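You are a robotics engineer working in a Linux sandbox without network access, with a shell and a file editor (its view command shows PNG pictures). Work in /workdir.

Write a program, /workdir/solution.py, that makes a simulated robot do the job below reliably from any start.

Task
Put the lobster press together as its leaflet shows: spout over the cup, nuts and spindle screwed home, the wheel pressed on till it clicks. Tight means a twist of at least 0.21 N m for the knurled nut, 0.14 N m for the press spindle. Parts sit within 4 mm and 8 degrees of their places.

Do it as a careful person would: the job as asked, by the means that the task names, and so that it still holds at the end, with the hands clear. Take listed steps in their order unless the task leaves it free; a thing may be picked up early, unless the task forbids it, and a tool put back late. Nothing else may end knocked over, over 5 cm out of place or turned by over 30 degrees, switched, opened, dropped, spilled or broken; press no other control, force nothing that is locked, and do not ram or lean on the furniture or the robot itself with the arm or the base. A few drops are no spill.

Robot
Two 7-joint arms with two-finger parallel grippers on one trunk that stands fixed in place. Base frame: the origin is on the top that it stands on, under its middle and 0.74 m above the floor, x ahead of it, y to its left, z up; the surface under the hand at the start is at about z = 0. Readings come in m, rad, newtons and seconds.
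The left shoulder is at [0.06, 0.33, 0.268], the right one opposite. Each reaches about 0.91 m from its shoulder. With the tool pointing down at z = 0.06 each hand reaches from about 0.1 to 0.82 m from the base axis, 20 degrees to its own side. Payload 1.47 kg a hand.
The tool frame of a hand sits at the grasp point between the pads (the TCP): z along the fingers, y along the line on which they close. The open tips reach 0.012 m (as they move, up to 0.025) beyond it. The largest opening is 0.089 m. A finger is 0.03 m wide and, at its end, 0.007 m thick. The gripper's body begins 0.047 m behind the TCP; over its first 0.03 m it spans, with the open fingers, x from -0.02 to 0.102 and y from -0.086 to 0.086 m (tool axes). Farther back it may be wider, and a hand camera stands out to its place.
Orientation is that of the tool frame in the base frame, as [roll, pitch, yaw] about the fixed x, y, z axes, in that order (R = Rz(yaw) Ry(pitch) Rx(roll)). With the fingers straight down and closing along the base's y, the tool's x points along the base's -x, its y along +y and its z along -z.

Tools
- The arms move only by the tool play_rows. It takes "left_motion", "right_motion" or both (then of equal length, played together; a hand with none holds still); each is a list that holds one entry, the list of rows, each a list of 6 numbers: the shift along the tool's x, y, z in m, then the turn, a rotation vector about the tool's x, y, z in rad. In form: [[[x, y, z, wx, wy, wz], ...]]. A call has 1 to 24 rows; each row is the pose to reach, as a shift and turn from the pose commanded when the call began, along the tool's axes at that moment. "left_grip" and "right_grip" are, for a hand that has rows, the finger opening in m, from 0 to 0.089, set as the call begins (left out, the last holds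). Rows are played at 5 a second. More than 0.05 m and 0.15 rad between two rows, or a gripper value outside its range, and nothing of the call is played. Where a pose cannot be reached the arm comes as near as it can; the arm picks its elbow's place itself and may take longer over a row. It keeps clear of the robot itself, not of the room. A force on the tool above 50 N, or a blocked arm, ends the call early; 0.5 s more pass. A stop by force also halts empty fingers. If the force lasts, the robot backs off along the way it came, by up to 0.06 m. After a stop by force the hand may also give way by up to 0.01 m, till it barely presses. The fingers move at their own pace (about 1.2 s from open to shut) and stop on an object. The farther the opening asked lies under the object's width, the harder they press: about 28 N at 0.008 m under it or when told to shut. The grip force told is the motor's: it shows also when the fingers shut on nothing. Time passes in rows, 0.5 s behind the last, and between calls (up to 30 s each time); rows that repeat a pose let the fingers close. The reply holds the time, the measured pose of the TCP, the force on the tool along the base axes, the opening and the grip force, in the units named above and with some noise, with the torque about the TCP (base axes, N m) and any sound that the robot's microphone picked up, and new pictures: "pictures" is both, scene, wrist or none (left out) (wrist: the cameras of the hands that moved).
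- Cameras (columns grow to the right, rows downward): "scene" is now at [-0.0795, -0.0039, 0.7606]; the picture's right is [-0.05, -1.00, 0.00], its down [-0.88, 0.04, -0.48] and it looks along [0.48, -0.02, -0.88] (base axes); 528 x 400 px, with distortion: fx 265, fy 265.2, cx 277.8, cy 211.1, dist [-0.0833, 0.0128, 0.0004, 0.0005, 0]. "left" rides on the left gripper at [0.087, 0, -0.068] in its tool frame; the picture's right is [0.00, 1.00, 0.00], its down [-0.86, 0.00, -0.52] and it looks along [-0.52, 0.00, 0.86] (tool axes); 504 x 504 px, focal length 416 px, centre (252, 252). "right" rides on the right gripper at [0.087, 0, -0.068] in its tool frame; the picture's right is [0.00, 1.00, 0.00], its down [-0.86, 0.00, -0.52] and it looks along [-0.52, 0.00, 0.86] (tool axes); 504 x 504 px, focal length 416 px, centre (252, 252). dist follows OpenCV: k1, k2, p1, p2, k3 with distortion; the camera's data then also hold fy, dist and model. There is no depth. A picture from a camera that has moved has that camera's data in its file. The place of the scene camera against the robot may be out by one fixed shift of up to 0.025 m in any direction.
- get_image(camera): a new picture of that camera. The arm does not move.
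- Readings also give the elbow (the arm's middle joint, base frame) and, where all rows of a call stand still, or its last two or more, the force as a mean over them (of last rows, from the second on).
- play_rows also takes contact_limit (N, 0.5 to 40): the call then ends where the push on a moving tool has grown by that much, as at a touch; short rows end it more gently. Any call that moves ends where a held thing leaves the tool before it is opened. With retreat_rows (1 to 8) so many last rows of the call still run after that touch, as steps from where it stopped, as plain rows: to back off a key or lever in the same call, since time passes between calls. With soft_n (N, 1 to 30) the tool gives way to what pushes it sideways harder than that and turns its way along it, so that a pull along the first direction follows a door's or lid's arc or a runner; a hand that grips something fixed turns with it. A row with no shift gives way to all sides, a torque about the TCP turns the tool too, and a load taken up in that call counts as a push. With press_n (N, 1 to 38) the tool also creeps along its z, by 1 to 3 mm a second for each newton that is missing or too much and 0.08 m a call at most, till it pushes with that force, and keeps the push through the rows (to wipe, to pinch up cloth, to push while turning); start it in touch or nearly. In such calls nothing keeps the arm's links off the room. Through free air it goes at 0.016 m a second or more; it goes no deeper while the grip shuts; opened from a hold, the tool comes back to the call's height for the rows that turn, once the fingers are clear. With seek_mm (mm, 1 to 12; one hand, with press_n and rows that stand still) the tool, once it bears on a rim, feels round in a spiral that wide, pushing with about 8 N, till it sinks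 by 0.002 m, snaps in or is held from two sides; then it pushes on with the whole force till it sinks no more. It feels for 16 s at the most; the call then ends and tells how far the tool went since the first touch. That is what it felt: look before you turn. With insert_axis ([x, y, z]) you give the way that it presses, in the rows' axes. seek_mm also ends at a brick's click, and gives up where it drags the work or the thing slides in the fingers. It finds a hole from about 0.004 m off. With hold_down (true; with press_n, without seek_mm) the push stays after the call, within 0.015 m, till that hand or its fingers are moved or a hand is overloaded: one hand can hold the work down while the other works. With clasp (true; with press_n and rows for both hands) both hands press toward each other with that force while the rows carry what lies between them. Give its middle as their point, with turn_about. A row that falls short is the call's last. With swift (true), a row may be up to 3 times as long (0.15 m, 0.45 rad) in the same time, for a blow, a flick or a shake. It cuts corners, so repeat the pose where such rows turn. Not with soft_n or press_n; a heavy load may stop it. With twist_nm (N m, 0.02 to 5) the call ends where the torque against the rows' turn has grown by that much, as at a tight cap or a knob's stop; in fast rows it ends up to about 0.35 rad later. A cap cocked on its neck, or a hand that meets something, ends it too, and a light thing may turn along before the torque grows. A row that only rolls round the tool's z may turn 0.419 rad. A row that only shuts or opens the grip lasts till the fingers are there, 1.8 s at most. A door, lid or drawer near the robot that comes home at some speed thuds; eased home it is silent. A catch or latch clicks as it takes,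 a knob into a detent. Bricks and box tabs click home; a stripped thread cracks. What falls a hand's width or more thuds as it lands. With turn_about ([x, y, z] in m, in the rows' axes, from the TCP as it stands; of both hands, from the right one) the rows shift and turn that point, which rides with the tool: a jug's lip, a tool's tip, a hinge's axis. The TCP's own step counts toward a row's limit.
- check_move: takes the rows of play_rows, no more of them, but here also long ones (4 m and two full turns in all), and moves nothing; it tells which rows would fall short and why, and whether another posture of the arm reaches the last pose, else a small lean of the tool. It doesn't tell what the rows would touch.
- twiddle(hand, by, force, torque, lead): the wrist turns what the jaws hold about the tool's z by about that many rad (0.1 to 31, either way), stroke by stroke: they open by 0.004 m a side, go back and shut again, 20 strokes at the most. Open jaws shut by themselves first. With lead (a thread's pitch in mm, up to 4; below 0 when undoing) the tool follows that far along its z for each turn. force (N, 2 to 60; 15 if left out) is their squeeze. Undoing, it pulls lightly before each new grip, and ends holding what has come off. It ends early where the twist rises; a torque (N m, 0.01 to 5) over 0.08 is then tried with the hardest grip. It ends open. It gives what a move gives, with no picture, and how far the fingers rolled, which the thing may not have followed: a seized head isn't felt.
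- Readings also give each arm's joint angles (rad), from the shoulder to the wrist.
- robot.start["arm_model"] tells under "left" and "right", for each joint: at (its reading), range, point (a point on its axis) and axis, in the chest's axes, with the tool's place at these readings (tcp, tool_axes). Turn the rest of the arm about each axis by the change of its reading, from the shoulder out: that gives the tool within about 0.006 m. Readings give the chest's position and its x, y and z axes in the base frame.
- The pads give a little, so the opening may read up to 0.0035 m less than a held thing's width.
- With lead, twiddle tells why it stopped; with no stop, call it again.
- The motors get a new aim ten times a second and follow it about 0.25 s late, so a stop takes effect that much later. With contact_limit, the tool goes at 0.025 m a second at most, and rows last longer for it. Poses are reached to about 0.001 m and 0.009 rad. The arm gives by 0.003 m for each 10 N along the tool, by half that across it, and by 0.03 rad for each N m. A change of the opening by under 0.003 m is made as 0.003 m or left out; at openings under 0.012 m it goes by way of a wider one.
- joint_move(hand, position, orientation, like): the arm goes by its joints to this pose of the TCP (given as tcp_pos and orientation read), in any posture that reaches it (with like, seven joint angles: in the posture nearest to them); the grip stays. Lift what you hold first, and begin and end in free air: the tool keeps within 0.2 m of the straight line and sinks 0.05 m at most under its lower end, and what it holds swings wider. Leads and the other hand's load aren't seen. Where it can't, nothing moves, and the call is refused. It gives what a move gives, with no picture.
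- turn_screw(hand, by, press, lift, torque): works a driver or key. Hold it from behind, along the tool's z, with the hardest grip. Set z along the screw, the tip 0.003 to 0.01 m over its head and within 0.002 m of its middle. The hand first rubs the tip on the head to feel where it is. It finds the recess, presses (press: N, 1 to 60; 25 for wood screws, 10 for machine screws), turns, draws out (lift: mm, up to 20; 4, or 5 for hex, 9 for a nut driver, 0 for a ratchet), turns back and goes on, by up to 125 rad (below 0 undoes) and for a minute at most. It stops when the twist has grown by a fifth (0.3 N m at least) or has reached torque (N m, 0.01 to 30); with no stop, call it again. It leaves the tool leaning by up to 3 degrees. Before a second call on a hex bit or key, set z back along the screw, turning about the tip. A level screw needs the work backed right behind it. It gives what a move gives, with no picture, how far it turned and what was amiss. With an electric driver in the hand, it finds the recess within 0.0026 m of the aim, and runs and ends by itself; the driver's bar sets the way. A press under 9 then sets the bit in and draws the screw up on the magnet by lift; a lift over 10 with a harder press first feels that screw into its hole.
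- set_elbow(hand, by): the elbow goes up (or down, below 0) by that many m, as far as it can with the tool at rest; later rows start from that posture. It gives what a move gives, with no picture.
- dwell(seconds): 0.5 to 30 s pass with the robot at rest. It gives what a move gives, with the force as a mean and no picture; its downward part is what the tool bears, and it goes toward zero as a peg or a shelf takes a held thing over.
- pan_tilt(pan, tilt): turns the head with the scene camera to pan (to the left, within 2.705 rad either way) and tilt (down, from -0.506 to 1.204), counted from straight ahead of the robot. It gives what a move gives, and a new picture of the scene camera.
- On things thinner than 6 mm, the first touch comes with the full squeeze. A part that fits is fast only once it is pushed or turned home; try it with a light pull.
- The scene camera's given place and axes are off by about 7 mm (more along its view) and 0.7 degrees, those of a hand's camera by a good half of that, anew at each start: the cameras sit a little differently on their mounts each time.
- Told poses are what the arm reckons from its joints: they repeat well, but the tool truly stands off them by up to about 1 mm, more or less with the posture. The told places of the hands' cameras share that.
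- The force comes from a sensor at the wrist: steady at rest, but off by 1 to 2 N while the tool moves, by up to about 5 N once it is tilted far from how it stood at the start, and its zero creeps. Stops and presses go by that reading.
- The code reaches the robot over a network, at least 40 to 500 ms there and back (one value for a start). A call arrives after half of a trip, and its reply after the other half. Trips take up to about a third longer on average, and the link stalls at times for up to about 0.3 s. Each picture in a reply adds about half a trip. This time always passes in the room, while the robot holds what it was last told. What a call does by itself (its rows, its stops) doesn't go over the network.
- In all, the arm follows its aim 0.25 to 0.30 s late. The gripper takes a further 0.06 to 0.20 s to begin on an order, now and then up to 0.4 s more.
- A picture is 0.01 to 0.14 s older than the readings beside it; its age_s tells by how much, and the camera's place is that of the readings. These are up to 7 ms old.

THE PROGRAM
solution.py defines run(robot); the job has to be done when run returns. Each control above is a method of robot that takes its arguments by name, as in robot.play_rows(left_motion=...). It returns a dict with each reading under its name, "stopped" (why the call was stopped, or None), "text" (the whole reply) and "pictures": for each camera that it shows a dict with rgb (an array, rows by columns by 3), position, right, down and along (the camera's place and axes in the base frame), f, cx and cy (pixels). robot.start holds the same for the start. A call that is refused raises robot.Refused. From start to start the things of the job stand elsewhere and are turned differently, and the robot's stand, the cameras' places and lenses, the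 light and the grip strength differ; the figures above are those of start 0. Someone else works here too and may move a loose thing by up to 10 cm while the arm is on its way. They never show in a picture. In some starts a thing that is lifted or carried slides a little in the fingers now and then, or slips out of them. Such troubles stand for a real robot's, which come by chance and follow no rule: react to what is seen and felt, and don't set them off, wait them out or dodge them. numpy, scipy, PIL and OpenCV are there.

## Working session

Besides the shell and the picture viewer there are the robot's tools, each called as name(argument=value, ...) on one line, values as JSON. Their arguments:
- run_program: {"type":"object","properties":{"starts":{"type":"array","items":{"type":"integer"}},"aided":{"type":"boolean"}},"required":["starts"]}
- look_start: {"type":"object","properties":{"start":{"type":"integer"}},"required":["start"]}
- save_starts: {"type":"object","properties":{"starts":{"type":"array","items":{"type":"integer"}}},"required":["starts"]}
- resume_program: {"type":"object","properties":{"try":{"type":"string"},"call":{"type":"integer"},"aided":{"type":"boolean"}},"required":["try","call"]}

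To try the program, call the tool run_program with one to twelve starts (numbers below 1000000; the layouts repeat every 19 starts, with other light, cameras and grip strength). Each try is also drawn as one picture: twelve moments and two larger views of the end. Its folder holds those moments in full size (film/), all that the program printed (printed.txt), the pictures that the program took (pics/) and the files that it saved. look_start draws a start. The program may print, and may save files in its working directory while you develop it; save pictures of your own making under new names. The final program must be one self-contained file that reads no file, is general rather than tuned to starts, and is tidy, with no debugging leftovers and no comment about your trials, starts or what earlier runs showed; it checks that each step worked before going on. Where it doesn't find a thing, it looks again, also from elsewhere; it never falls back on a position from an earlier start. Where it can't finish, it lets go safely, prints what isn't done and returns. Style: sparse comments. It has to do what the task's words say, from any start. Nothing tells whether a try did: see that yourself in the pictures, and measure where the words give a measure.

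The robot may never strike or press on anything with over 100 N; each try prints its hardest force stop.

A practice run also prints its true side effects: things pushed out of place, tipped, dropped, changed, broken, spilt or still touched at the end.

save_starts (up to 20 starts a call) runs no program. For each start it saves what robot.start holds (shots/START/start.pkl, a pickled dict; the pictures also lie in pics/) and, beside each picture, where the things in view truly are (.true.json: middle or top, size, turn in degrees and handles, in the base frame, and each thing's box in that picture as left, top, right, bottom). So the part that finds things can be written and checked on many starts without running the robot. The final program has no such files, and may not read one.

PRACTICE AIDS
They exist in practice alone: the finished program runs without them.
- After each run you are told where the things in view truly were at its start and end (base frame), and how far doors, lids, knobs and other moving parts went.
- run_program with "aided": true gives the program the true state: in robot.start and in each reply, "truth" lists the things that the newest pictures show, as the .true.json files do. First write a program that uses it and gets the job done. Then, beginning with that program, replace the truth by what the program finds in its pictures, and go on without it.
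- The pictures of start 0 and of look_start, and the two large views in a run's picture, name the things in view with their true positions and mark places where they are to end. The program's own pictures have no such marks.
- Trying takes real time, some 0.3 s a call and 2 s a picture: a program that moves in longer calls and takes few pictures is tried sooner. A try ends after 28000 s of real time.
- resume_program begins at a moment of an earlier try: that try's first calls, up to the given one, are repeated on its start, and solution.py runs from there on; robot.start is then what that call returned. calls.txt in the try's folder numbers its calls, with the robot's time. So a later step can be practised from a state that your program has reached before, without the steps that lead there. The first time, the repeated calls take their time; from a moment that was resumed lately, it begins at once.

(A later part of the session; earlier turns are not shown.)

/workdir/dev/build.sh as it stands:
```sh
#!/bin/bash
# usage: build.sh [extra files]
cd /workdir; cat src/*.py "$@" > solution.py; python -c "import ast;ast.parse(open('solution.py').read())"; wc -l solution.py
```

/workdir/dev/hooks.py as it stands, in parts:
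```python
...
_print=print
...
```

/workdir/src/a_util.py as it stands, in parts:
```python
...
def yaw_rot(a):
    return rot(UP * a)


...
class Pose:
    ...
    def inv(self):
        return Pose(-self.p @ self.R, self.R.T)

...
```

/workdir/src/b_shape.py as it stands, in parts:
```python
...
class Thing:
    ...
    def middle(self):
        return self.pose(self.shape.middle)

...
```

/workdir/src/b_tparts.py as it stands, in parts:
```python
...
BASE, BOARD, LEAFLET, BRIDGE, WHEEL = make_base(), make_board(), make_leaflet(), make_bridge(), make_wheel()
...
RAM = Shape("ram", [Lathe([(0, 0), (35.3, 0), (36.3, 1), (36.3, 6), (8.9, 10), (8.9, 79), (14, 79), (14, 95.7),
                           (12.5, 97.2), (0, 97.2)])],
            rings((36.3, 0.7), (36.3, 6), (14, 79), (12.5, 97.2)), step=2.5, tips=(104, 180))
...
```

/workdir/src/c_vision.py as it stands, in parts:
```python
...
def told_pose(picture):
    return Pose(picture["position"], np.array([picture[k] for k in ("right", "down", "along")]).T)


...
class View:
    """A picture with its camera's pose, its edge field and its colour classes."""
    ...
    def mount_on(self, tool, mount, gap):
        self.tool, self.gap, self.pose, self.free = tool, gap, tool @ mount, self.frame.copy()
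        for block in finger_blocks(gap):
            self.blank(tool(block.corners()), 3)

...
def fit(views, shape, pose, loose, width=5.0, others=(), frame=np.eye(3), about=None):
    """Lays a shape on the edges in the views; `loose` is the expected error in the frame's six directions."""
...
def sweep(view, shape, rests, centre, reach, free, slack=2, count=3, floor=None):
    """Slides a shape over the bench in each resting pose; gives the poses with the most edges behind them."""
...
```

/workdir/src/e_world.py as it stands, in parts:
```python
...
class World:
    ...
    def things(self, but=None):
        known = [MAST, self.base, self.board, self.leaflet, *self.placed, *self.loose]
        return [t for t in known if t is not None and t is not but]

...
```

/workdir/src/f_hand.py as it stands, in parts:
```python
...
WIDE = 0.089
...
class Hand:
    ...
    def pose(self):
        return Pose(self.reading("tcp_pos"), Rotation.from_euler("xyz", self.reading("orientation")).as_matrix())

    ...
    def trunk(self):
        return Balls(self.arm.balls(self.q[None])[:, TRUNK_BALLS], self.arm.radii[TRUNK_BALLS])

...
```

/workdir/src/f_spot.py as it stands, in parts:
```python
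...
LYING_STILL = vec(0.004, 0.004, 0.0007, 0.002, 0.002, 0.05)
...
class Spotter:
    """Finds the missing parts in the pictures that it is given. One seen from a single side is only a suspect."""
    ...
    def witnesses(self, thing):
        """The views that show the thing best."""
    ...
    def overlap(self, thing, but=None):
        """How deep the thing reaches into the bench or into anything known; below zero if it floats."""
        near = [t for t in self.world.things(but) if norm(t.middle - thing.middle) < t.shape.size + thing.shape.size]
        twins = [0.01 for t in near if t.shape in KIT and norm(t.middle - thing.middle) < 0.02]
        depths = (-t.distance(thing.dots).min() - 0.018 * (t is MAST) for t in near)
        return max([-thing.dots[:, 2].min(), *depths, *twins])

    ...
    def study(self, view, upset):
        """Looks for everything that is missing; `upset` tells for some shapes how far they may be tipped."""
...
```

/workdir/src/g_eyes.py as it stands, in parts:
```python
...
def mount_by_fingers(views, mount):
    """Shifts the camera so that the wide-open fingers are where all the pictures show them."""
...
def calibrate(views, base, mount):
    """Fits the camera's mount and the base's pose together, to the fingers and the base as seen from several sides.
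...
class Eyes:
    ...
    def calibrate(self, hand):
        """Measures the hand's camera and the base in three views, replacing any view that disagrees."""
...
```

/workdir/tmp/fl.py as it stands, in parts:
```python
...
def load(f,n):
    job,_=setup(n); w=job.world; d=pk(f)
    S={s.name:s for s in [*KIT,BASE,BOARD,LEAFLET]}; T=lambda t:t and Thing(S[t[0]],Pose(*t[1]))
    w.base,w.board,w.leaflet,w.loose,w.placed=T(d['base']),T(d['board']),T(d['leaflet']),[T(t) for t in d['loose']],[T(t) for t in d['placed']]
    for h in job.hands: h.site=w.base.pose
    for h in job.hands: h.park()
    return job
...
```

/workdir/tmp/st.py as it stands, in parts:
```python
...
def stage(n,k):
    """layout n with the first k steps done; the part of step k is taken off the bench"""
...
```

```bash
cd /workdir && cat src/h_grasp.py
```

```text
# ---------------------------------------------------------------- choosing a grasp

# Cost, point between the pads, width there and how far the tips reach past that point (mm).
HOLDS = {
    CUP: [(0, (0, 0, 20), 42, 10), (0.6, (0, 0, 26), 42, 5)],
    POT: [(0, (0, y, 50), 6, 14) for y in (-43.3, 43.3)],
    BASKET: [(0, (0, 0, 74), 82, 7)] + [(0.8, (0, y, 74), 6, 7) for y in (-38.3, 38.3)],
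    RAM: [(0, (0, 0, 89), 27.8, 11)],
    FOOT: [(0, (0, 0, 10), 31.8, 6), (0.7, (0, 0, 14), 31.8, 3.5)],
    COLUMN: [(0, (0, 0, 88), 22.4, 10), (1.0, (0, 0, 66), 21, 3.5)],
    BRIDGE: [(abs(x) / 30, (x, 0, 10), 30, 6.5) for x in (0, -22, 22, -45, 45)],
    NUT: [(0, (0, 0, 10), 29, 6.5), (0.7, (0, 0, 13), 29, 3)],
    SPINDLE: [(0, (0, 0, 35.5), 27.6, 4.5)],
    WHEEL: [(0, (0, 0, 17), 23.8, 3.5)],
}
BOTTOM_HOLDS = {CUP: (0, (0, 0, 10), 41, 9), BASKET: (0, (0, 0, 9), 82, 7), RAM: (0, (0, 0, 3.5), 72.6, 5),
                NUT: (0, (0, 0, 9), 29, 6.5), SPINDLE: (0, (0, 0, 35.5), 27.6, 4.5), WHEEL: (0, (0, 0, 2), 23.8, 2.8)}
SCREW_HOLDS = {NUT: ((0, 0, 10), 29, 4.5), SPINDLE: ((0, 0, 36.5), 27.6, 4.5)}
HOVER, PARTING = 0.029, 0.07
# Costs: above the first a plan is awkward, above the second out of the question.
DEAR, DEAREST = 6.0, 9.0
LEANS = (0, 0.35, -0.35, 0.6, -0.6, 0.8, -0.8, 1.0, -1.0, 1.55, -1.55)


class Grasp:
    """A tool pose in the part's frame; spinning it about the part's axis by any of `spins` is as good."""

    def __init__(self, cost, tool, width, spins, doubt=0.003):
        self.cost, self.tool, self.width, self.spins, self.doubt = cost, tool, width, spins, doubt

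    def on(self, pose, spin):
        return pose @ Pose(R=yaw_rot(spin)) @ self.tool


def spins_of(shape):
    return np.arange(0, math.tau - 0.01, shape.period or math.tau / 36)


@cache
def grasps(shape):
    """The ways to hold a part. Those from the bottom serve to right it if it is upside down."""
    turns = {POT: np.arange(18) * math.tau / 18, WHEEL: np.arange(4) * math.tau / 24}.get(shape, [0.0])
    holds, found = list(itertools.product(HOLDS[shape], LEANS, [0.0], turns)), []
    if shape in BOTTOM_HOLDS:
        holds += itertools.product([BOTTOM_HOLDS[shape]], LEANS[:5] if shape is WHEEL else LEANS[5:], [math.pi], turns)
    for (cost, point, width, past), lean, flip, turn in holds:
        R = tool_down(0, lean + flip)
        upright = ((0, 0.0), (8, 1.2), (-8, 1.2)) if shape.period == 0 and width > 10 else ((0, 0.0),)
        for aside, price in ((9, 0.8), (0, 1.3), (-9, 2.2)) if lean else upright:
            spot = vec(aside * MM * np.sign(lean or 1), 0, tip_depth(width * MM) - past * MM)
            tool = Pose(R=yaw_rot(turn)) @ Pose(vec(*point) * MM - R @ spot, R)
            found.append(Grasp(cost + price + 1.2 * abs(lean), tool, width * MM, spins_of(shape)))
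    return sorted(found, key=lambda g: g.cost)


def pinches(part):
    """Grips across a part just as it lies, good enough to carry it to an open spot."""
    skin, found = part.pose(part.shape.skin), []
    for yaw in np.arange(24) * math.tau / 24:
        across = tool_down(yaw)[:, 1]
        extent = skin @ across
        a, b = (skin[np.abs(extent - end) < 0.001].mean(0) for end in (extent.min(), extent.max()))
        width, skew = np.ptp(extent), angle(b - a, across)
        if width < 0.078 and skew < 0.5 and norm(np.cross((a + b) / 2 - part.middle, UP)) < 0.012:
            centre = (a + b) / 2 + ((extent.min() + extent.max() - (a + b) @ across) / 2) * across
            for lean, aside in itertools.product(LEANS[:7], (0, 0.007)):
                R, past = tool_down(yaw, lean), 0.003 + abs(a[2] - b[2]) / 2
                tool = Pose(centre - R @ vec(aside * np.sign(lean), 0, tip_depth(width) - past), R)
                found.append(Grasp(3 * skew + 1.2 * abs(lean) + 50 * aside, part.pose.inv() @ tool, width, [0.0], 0.006))
    return sorted(found, key=lambda g: g.cost)


@cache
def slants():
    """Orientations of the shut hand for a push along x: square to it first, then those that suit narrow gaps."""
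    leans = sorted(itertools.product((0, 0.4, -0.4, 0.8, -0.8), (0, 0.5, -0.5)), key=lambda s: math.hypot(*s))
    square = [tool_down(turn * math.pi, lean) @ rot([roll, 0, 0]) for lean, roll in leans for turn in (0.5, -0.5, 0, 1)]
    turns = np.arange(24) * math.tau / 24
    skew = sorted(itertools.product((0.15, 0.3, 0.45, 0.6, 0.8), turns, turns),
                  key=lambda s: s[0] * (1 + 0.5 * math.cos(s[1])) + 0.4 * abs(math.sin(2 * s[2])))
    return np.array(square + [rot(lean * heading(side + math.pi / 2)) @ tool_down(turn) for lean, side, turn in skew])


class Plan:
    def __init__(self, cost, hand, part, goal, grasp, take, leave):
        self.cost, self.hand, self.part, self.goal, self.grasp = cost, hand, part, goal, grasp
        (self.spin, self.opening), (self.end_spin, self.release) = take, leave

    @property
    def tool(self):
        return self.grasp.on(self.part.pose, self.spin)


class Planner:
    def __init__(self, world, hands):
        self.world, self.hands, self.failed = world, hands, []

    def forget(self):
        self.failed.clear()
        for hand in self.hands:
            hand.dead_ends.clear()

    def stances(self, shape, pose, grasp, but=None):
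        """(cost, tool pose, spin, opening) for each way in which the gripper fits round the part there."""
        spins = [s for s in grasp.spins if grasp.on(pose, s).axis[2] < -0.35]
        if not spins:
            return []
        tools, itself, found = [grasp.on(pose, s) for s in spins], Thing(shape, pose), {}
        for play, price in ((0.007, 0.0), (0.0032, 0.5)):
            opening = min(grasp.width + 2 * play + (0.004 if grasp.width < 0.01 else 0), WIDE)
            balls = gripper_balls(opening)
            sink = tip_depth(grasp.width) - tip_depth(opening)
            stages = [balls.at(*(backed(t, d) for t in tools)) for d in (-sink, 0.015, 0.03, 0.06, 0.1)]
            own = np.min([(itself.distance(s.centres) - balls.radii).min(1) for s in stages[:4]], 0)
            fitting = np.flatnonzero((own > 0.0008) & (stages[0].lowest() > 0.0012))
            if not len(fitting):
                continue
            rooms = np.min([self.world.clearance(Balls(s.centres[fitting], s.radii), but=but) for s in stages], 0)
            for i, room in zip(fitting, rooms):
                cost = price + 0.9 * max(0, 1 - room / 0.003) + 0.5 * max(0, 1 - room / 0.015)
                if room > 0.0008 and (i not in found or cost < found[i][0]):
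                    found[i] = cost, tools[i], spins[i], opening
        return list(found.values())

    def finger_room(self, tool, opening, but=None):
        balls = gripper_balls(opening).at(tool, backed(tool, 0.015), backed(tool, 0.03))
        return min(self.world.clearance(balls, but).min(), balls.lowest().min())

    def easiest(self, hand, stances, before, other, limit=math.inf, lead=None):
        """The cheapest stance that the arm can come to: along the fingers or, given a lead, from straight above."""
        def extra(tool):
            repeats = sum(h is hand and t.gap_to(tool)[0] < 0.025 and t.gap_to(tool)[1] < 0.6 for h, t in self.failed)
            return 0.06 * before.gap_to(tool)[1] + 2 * repeats

        best = limit, None
        for cost, tool, spin, opening in sorted(((c + extra(t), t, *rest) for c, t, *rest in stances), key=lambda s: s[0]):
            if cost >= best[0] - 0.15:
                break
            if 0.13 < norm((tool.p - 0.25 * tool.axis - hand.arm.foot)[:2]) < 0.8:
                way = way_in(tool) if lead is None else [tool.raised(lead + HOVER), *way_out(tool)]
                strain = hand.strain(way, other, best[0] - cost)
                if cost + strain < best[0]:
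                    best = cost + strain, (spin, opening)
        return best

    def options(self, shape, pose, but=None, tightness=math.inf, choices=None):
        """The grasps, each with a hand, by which a part can be held in this pose."""
        bodies = {hand: hand.other.parked_body() for hand in self.hands}
        for grasp in grasps(shape) if choices is None else choices:
            stances = [s for s in self.stances(shape, pose, grasp, but) if s[0] < tightness]
            stances = stances[::2 if len(stances) > 8 else 1]
            yield from ((grasp, hand) for hand in bodies if self.easiest(hand, stances, hand.pose, bodies[hand], 3.5)[1])

    def plan(self, part, goal, lead, limit=DEAREST, among=None, but=None):
        """The best way to take the part and leave it at the goal, or None."""
        best, but = None, but or part
        bodies = {hand: hand.other.parked_body() for hand in self.hands}
        for grasp in grasps(part.shape) if among is None else dict.fromkeys(g for g, _ in among):
            hands = [hand for hand in self.hands if grasp.cost < limit and (among is None or (grasp, hand) in among)]
            leaves = hands and self.stances(part.shape, goal, grasp, but)
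            takes = leaves and self.stances(part.shape, part.pose, grasp, but)
            for hand in hands if takes else ():
                reach = norm((part.pose.p - hand.arm.foot)[:2])
                cost = grasp.cost + 0.15 * hand.parked + 2.5 * max(0.0, reach - 0.45)
                taking, take = self.easiest(hand, takes, hand.pose, bodies[hand], limit - cost - min(t[0] for t in leaves))
                if take is not None:
                    tool = grasp.on(part.pose, take[0])
                    leaving, leave = self.easiest(hand, leaves, tool, bodies[hand], limit - cost - taking, lead)
                    if leave is not None:
                        limit = cost + taking + leaving
                        best = Plan(limit, hand, part, goal, grasp, take, leave)
        return best

    def handier_end(self, part, goal, lead):
        """For a part that is alike at both ends, the one of its two poses from which it is best taken to the goal."""
        def rank(pose):
            plan = self.plan(Thing(part.shape, pose), goal, lead, but=part)
            return plan.cost if plan else DEAREST, -len(list(self.options(part.shape, pose, part)))

        return min((part.pose, flipped(part).pose), key=rank)

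    def free_spots(self, hand, shape, but=None):
        """Level places with room round them, those that both hands reach easily first."""
        spots = np.stack(np.meshgrid(np.arange(0.15, 0.6, 0.02), np.arange(-0.7, 0.7, 0.02), [0.03]), -1).reshape(-1, 3)
        others = [t for t in self.world.things(but) if t.shape is not BOARD]
        room = np.min([self.world.walls(spots) - 0.08, self.world.base.distance(spots) - 0.02,
                       *(t.distance(spots - 0.02 * UP) for t in others)], 0)
        reaches = [norm((spots - h.arm.foot)[:, :2]) for h in (hand, hand.other)]
        cost = np.abs(reaches[0] - 0.38) + 0.3 * np.maximum(reaches[1] - 0.55, 0) - 4 * np.minimum(room - shape.size, 0.07)
        floors = np.array([self.world.floor(spots + (shape.size + 0.012) * heading(a)) for a in np.arange(8) * math.pi / 4])
        spots[:, 2] = np.nan_to_num(floors[0])
        if self.world.board is not None:
            pegs = np.min([s.distance(self.world.board.pose.local(spots + 0.01 * UP)) for s in BOARD.solids[1:]], 0)
            cost += 4 * np.maximum(0.03 + shape.size - pegs, 0)
            room = np.minimum(room, pegs)
        cost[~(room > shape.size + 0.012) | (np.ptp(floors, axis=0) != 0)] = math.inf
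        found = []
        for i in np.argsort(cost)[:np.isfinite(cost).sum()]:
            if all(norm(spots[i] - p) > 0.09 for p in found):
                found.append(spots[i])
        return found[:4]

    def rests(self, hand, shape, but=None):
        """Poses on free spots in which a part stays, the most upright first."""
        spots = self.free_spots(hand, shape, but)
        for tip in (0, *shape.tips)[shape is SPINDLE:]:
            count = 4 if tip or shape in (POT, BRIDGE) else 1
            yield [shape.resting(tip, math.tau * i / count).shifted(spot) for spot in spots for i in range(count)]

    def staging(self, part, goal=None, lead=0.0, limit=DEAREST):
        """A way to put the part down where it can go on to the goal, is more upright, or is freer to be stood up."""
        shape, makeshift = part.shape, None
        here = list(self.options(shape, part.pose, part))
        there = goal and here and list(self.options(shape, goal, part))
        hands = list(dict.fromkeys(hand for _, hand in here))
        for rests in zip(*(self.rests(hand, shape, part) for hand in hands)):
            plans = filter(None, (self.plan(part, rest, 0.0, limit, here) for rest in itertools.chain(*zip(*rests))))
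            for plan in sorted(itertools.islice(plans, 5), key=lambda p: p.cost):
                staged = Thing(shape, plan.goal)
                if goal is None or staged.tilt < part.tilt - 0.4 or self.plan(staged, goal, lead, limit, there, part):
                    return plan
                if makeshift is None and any(g.tool.axis[2] < -0.5 for g, _ in self.options(shape, plan.goal, part)):
                    makeshift = plan
        return makeshift if limit == DEAREST else None

    def turning_over(self, part):
        """A way to pick up the overturned wheel, which the other hand is then to take."""
        for grasp, hand in self.options(WHEEL, part.pose, part) if part.shape is WHEEL and part.tilt > 1.6 else ():
            cost, take = self.easiest(hand, self.stances(WHEEL, part.pose, grasp, part), hand.pose, hand.other.parked_body())
            if not any(h is hand and t.gap_to(grasp.on(part.pose, take[0]))[0] < 0.002 for h, t in self.failed):
                return Plan(cost, hand, part, None, grasp, take, take)
        return None

    def meeting(self, giver):
        """A posture in which the held part is offered to the other hand, and that hand's grasp and stance."""
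        shape, taker, side, parked = giver.held.shape, giver.other, giver.arm.side, giver.other.body()
        tops = [g for g in grasps(shape) if g.tool.axis[2] < -0.8][::3]
        choices = (1.57, 1.3, 1.85), (0, 0.6, -0.6), (0.4, 0.3), (0, 0.1), spins_of(shape)
        for tip, turn, x, y, spin in itertools.product(*choices):
            pose = Pose((x, -side * y, 0.34), yaw_rot(turn - side * math.pi / 2) @ rot([0, tip, 0]) @ yaw_rot(spin))
            offer = pose @ giver.held.pose.inv()
            if offer.axis[2] > 0.1 or self.world.clearance(giver.outline().at(offer))[0] < 0.03:
                continue
            for arrival in itertools.islice(giver.arrivals([offer, offer.shifted(-PARTING * offer.axis)], parked, 2.5), 1):
                for grasp in tops:
                    tools = ((grasp.on(pose, s), s) for s in grasp.spins)
                    for tool, spin in sorted(tools, key=lambda t: -t[0].R[2, 0])[:3]:
                        if taker.strain([tool.shifted(-PARTING * tool.axis), tool], giver.body(arrival[1]), 2.5) < 2.5:
                            return arrival, grasp, spin
        raise Setback("can't be passed to the other hand")

    def imagining(self, loose, placed):
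        """A planner for the bench as it would be with these parts."""
        world, hands = copy.copy(self.world), [copy.copy(hand) for hand in self.hands]
        world.loose, world.placed = loose, placed
        for hand in hands:
            hand.world = world
        return Planner(world, hands)

    def removal(self, part, dots, helps):
        """A way to take off a loose thing near the dots, if it helps to have it gone."""
        others = sorted((t for t in self.world.loose if t is not part), key=lambda t: t.distance(dots).min())
        near = [t for t in others[:4] if t.distance(dots).min() < 0.1 and not t.restaged]
        for some in [[t] for t in near] + [near] * (len(near) > 1):
            cleared = self.imagining([t for t in others if t not in some], self.world.placed)
            plan = helps(cleared) and next(filter(None, map(self.staging, some)), None)
            if plan:
                return plan
        return None

    def unblocking(self, part):
        """A way to take off a neighbour that keeps the fingers from the part."""
        return self.removal(part, part.dots, lambda cleared: any(cleared.options(part.shape, part.pose)))

    def clearing(self, part, goal, lead):
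        """A way to take off a thing that keeps the hands from the goal, wherever the part may come from."""
        def open_to(planner):
            return any(planner.plan(Thing(part.shape, rest), goal, lead, DEAR, but=part) for rest in rests)

        rests = [rest for hand in self.hands for rest in next(self.rests(hand, part.shape, part))[:4]]
        return None if open_to(self) else self.removal(part, goal(part.shape.dots), open_to)

    def freeing(self, part):
        """A way to carry a part, just as it lies, out of a tight place."""
        here = list(itertools.islice(self.options(part.shape, part.pose, part, choices=pinches(part)), 8))
        lying = part.pose.shifted(-part.middle * [1, 1, 0] - UP * part.pose(part.shape.skin)[:, 2].min())
        spots = [spot for hand in dict.fromkeys(h for _, h in here) for spot in self.free_spots(hand, part.shape, part)]
        for spot, yaw in itertools.product(spots, (0, 1.5, -1.5, 3)):
            goal = Pose(spot, yaw_rot(yaw)) @ lying
            plan = any(self.options(part.shape, goal, part)) and self.plan(part, goal, 0.0, DEAREST, here)
            if plan:
                return plan
        return None

    def strokes(self, part):
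        """(direction, height, length, outcome) of pushes that tip a part off its side, then of some that slide it."""
        body = Thing(POT_BODY if part.shape is POT else part.shape, part.pose)
        dots = body.pose(body.shape.skin)
        low, top, axis = dots[:, 2].min(), dots[:, 2].max(), unit(part.pose.axis * [1, 1, 0])
        for way in {POT: [-axis], BRIDGE: [-axis, axis]}.get(part.shape, []) if abs(part.pose.axis[2]) < 0.4 else ():
            edge = way * (dots @ way).max() + low * UP
            outcome = part.pose.turned(rot(np.cross(UP, way) * math.pi / 2), edge)
            yield way, top - 0.16 * (top - low), 0.8 * (top - low), outcome
        ways = [heading(math.atan2(axis[1], axis[0]) + a) for a in np.arange(16) * math.pi / 8]
        ways += [heading(self.world.base.pose.yaw + a) for a in np.arange(4) * math.pi / 2]
        others = [hand.trunk() for hand in self.hands] + [t for t in self.world.things(part) if t.shape is not BOARD]
        ways.sort(key=lambda way: -min(t.distance(part.dots + 0.06 * way).min() for t in others))
        for length, way in itertools.product((0.06, 0.035, 0.11, 0.16, 0.21), ways):
            yield way, low + min(0.012, 0.35 * (top - low)), length, part.pose.shifted(length * way)

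    def pushes(self, part, way, height, length, leeway):
        """The two ends of those strokes for which the shut hand has room."""
        fist, R = gripper_balls(0.0), yaw_rot(math.atan2(way[1], way[0])) @ slants()
        centre = part.pose(vec(0, 0, part.shape.middle[2]))
        behind, p = ((centre - part.dots) @ way).max() + 0.016, centre - R[:, :, 2] * tip_depth(0)
        p[:, 2] += height - 0.001 - fist.on(p, R).lowest()
        for share in (0.0, 1.0, 0.5):
            roomy = self.world.clearance(fist.on(p + (share * length - behind) * way, R), part, leeway) > 0.0
            p, R = p[roomy], R[roomy]
            if not len(p):
                return
        for tool in map(Pose, p[:80], R):
            starts = (tool.shifted(-back * way) for back in np.arange(0.01, 0.15, 0.004))
            clear = (s for s in starts if (part.distance(fist.at(s, s.raised(0.03)).centres) - fist.radii).min() > 0.003)
            for start in itertools.islice(clear, 1):
                end = start.shifted((length + 0.005) * way)
                path = glide(start.raised(0.08), start, 0.02) + glide(start, end, 0.015) + glide(end, end.raised(0.08), 0.02)
                if self.world.clearance(fist.at(*path), part, leeway).min() > 0.0015:
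                    yield start, end

    def shoving(self, part):
        """A hand and the two ends of its stroke, for a part that can't be grasped as it lies."""
        def room(points):
            return min(t.distance(points + 0.004 * UP).min() for t in self.world.things(part))

        least, hands = min(room(part.dots), 0.0) - 0.0015, sorted(self.hands, key=lambda h: norm(part.middle - h.arm.foot))
        for way, height, length, outcome in self.strokes(part):
            swept = np.vstack([part.pose.toward(outcome, s)(part.shape.dots) for s in np.linspace(0.25, 1, 6)])
            if np.isnan(self.world.floor(swept)).any() or room(swept) < least:
                continue
            if part.shape is BRIDGE and outcome.axis[2] < -0.5:
                outcome = flipped(Thing(BRIDGE, outcome)).pose
            for leeway in (0.006, -0.001) if any(self.options(part.shape, outcome, part)) else ():
                for (start, end), hand in ((s, h) for s in self.pushes(part, way, height, length, leeway) for h in hands):
                    if hand.strain([start.raised(0.08), start, end, end.raised(0.06)], hand.other.parked_body(), 3.5) < 3.5:
                        return hand, start, end
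        return None
```

```bash
cd /workdir && ls runs/040_start151/pics | grep png | head -30 | tr '\n' ' '; cat tmp/fl.py | head -40; grep -n "def look" -A16 src/f_hand.py; grep -n "def mount_on" -A22 src/c_vision.py; cat runs/040_start151/printed.txt
```

```text
000_left.png 000_right.png 000_scene.png 001_scene.png 006_left.png 010_left.png 014_left.png 019_right.png 023_right.png 026_right.png 031_right.png 035_right.png 041_right.png 049_left.png 051_left.png 061_left.png 071_left.png 077_left.png 079_left.png 090_left.png 103_left.png 106_left.png 112_right.png 115_right.png 124_right.png 133_right.png 139_right.png 141_right.png 149_right.png 152_right.png import sys; _a=sys.argv[1:]; sys.argv=sys.argv[:1]
exec(open('/workdir/dev/sim.py').read().replace("job.link.call=lambda *a,**k: 1/0","job.link.call=lambda *a,**k: {'pictures':r.pics}"))
def load(f,n):
    job,_=setup(n); w=job.world; d=pk(f)
    S={s.name:s for s in [*KIT,BASE,BOARD,LEAFLET]}; T=lambda t:t and Thing(S[t[0]],Pose(*t[1]))
    w.base,w.board,w.leaflet,w.loose,w.placed=T(d['base']),T(d['board']),T(d['leaflet']),[T(t) for t in d['loose']],[T(t) for t in d['placed']]
    for h in job.hands: h.site=w.base.pose
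    for h in job.hands: h.park()
    return job
def gd(g):
    return f"cost {g.cost:.2f} lean {angle(g.tool.axis,-UP):.2f} tcp {(g.tool.p*1000).round(1)} camz {g.tool.R[2,0]:.2f}"
254:    def look(self):
255-        picture = self.link.call("get_image", camera=self.name)["pictures"][self.name]
256-        view = View(picture, self.pose @ self.mount)
257-        view.mount_on(self.pose, self.mount, self.gap)
258-        view.robot = self.other.body() + self.trunk()
259-        return view
260-
261-    def elbow_room(self, postures, other=None):
262-        """The least clearance in each posture: of the links from the room, and of links and hand from the robot."""
263-        centres, radii, world = self.arm.balls(postures), self.arm.radii, self.world
264-        links = Balls(centres[:, TRUNK_BALLS.stop:], radii[TRUNK_BALLS.stop:])
265-        hand = self.outline(0.06, fingers=False).on(*self.arm.tools(postures))
266-        limb, end = links + hand, Balls(centres[:, WRIST_BALLS], radii[WRIST_BALLS]) + hand
267-        own = norm(end.centres[:, :, None] - centres[:, None, :13]) - radii[:13] - end.radii[:, None]
268-        return np.min([world.clearance(links), links.lowest() - 0.02, own.min((1, 2)) - 0.018,
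269-                       (world.walls(centres[:, 4:9] + UP) - radii[4:9]).min(1) + 0.005 - 0.5 * world.doubt,
270-                       ((other or self.other.body()).distance(limb.centres) - limb.radii).min(1) - 0.025], 0)
40:    def mount_on(self, tool, mount, gap):
41-        self.tool, self.gap, self.pose, self.free = tool, gap, tool @ mount, self.frame.copy()
42-        for block in finger_blocks(gap):
43-            self.blank(tool(block.corners()), 3)
44-
45-    def straighten(self, picture):
46-        lens = np.array([[self.f, 0, self.centre[0]], [0, picture.get("fy", self.f), self.centre[1]], [0, 0, 1]])
47-        self.f, self.centre = self.f * 1.4, self.centre * 1.5
48-        plain = np.array([[self.f, 0, self.centre[0]], [0, self.f, self.centre[1]], [0, 0, 1]])
49-        size = tuple(int(1.5 * n) for n in self.rgb.shape[1::-1])
50-        maps = cv2.initUndistortRectifyMap(lens, np.array(picture["dist"], float), None, plain, size, cv2.CV_32FC1)
51-        self.rgb = cv2.remap(self.rgb, *maps, cv2.INTER_CUBIC, borderMode=cv2.BORDER_REPLICATE)
52-        self.frame = cv2.remap(self.frame, *maps, cv2.INTER_NEAREST)
53-
54-    def blank(self, points, margin):
55-        """Leaves out the part of the picture that a convex body covers."""
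56-        ahead = points[self.pose.local(points)[:, 2] > 0.02]
57-        if len(ahead) > 2:
58-            hull = cv2.convexHull(self.project(ahead).round().astype(np.int32))
59-            cv2.fillConvexPoly(self.free, hull, 0)
60-            cv2.polylines(self.free, [hull], True, 0, 2 * margin)
61-
62-    def analyse(self):
The ram: is no longer where it was.
Giving up: the ram is not in sight.
Not done: ram, foot, foot, column, column, bridge, nut, nut, spindle, wheel.
```

```bash
cd /workdir && cat > tmp/f8.py <<'EOF'
import os; from PIL import Image
exec(open('/workdir/tmp/st.py').read())
job=stage(18,3); w=job.world; H={h.name:h for h in job.hands}
def view(f,mount=None):
    c=json.load(open(f)); c['rgb']=np.array(Image.open(f[:-4]+'png').convert('RGB')); h=H[f.split('_')[-1][:-5]]
    cam=told_pose(c); tool=cam@M0[h.name].inv(); v=View(c,cam); v.mount_on(tool,h.mount,WIDE); v.robot=h.trunk()+h.other.trunk(); v.n=int(os.path.basename(f)[:3]); return v
M0={n:h.mount for n,h in H.items()}
P='/workdir/runs/040_start151/pics/'
for name,ks in (('left',(6,10,14)),('right',(19,23,26))):
    h=H[name]; views=[view(f'{P}{k:03d}_{name}.json') for k in ks]; rough=w.base.pose
    rests=[Pose(R=yaw_rot(rough.yaw+a)) for a in (-0.04,-0.02,0,0.02,0.04)]
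    mount=mount_by_fingers(views,h.mount)
    for v in views: v.mount_on(v.tool,mount,v.gap); v.cover=[v.robot,w.leaflet]
    found=[sweep(v,BASE,rests,rough.p,0.07,v.free,slack=4)[0].pose.p for v in views]
    mount,site,scores=calibrate(views,Pose(np.median(found,0),rough.R),mount); _print(name,scores,site.p,rough.p,(mount.p-h.mount.p)*1000)
    h.mount=mount
sp=Spotter(w); n=0
for f in sorted(glob.glob(P+'*t.json')):
    k=int(os.path.basename(f)[:3])
    if k<143: continue
    v=view(f); sp.views.append(v); sp.study(v,{RAM:RAM.tips}); n+=1
    r=[(t.middle.round(3),round(t.tilt,2),round(t.score,2)) for t in w.loose if t.shape is RAM]
    _print(k,r,[(s.shape.name,s.middle.round(3),round(s.score,2)) for s in sp.suspects])
    if r or n>14: break
true=Thing(RAM,Pose((0.042,0.066,0)))
vs=sp.witnesses(true); _print([v.n for v in vs])
f=fit(vs,RAM,true.pose,LYING_STILL,7,w.things()); _print(f.score,f.scores,f.middle,sp.overlap(f))
EOF
time python tmp/f8.py
```

```text
left [0.90425904 0.88021912 0.92244995] [ 3.86033342e-01 -9.58894899e-02  1.20661116e-04] [ 0.38712722 -0.09556524  0.        ] [-2.3190226  -1.93758638  9.75452002]
right [0.88449666 0.9216187  0.8608863 ] [ 3.85648724e-01 -9.64541324e-02 -3.43511962e-04] [ 0.38712722 -0.09556524  0.        ] [ 2.24229444 -1.45857805 -0.03362273]
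149 [] [('ram', array([0.041, 0.066, 0.049]), np.float64(0.77))]
152 [] [('ram', array([0.041, 0.066, 0.049]), np.float64(0.75))]
156 [(array([0.042, 0.066, 0.049]), 0.0, np.float64(0.78))] []
[149]
0.767121134725041 [0.76712113] [0.0412469  0.06589677 0.04866602] 0.01
real	0m15.585s
user	0m16.149s
sys	0m0.392s
```

```bash
cd /workdir && dev/build.sh dev/hooks.py dev/drop3.py
```

```text
2631 solution.py
```

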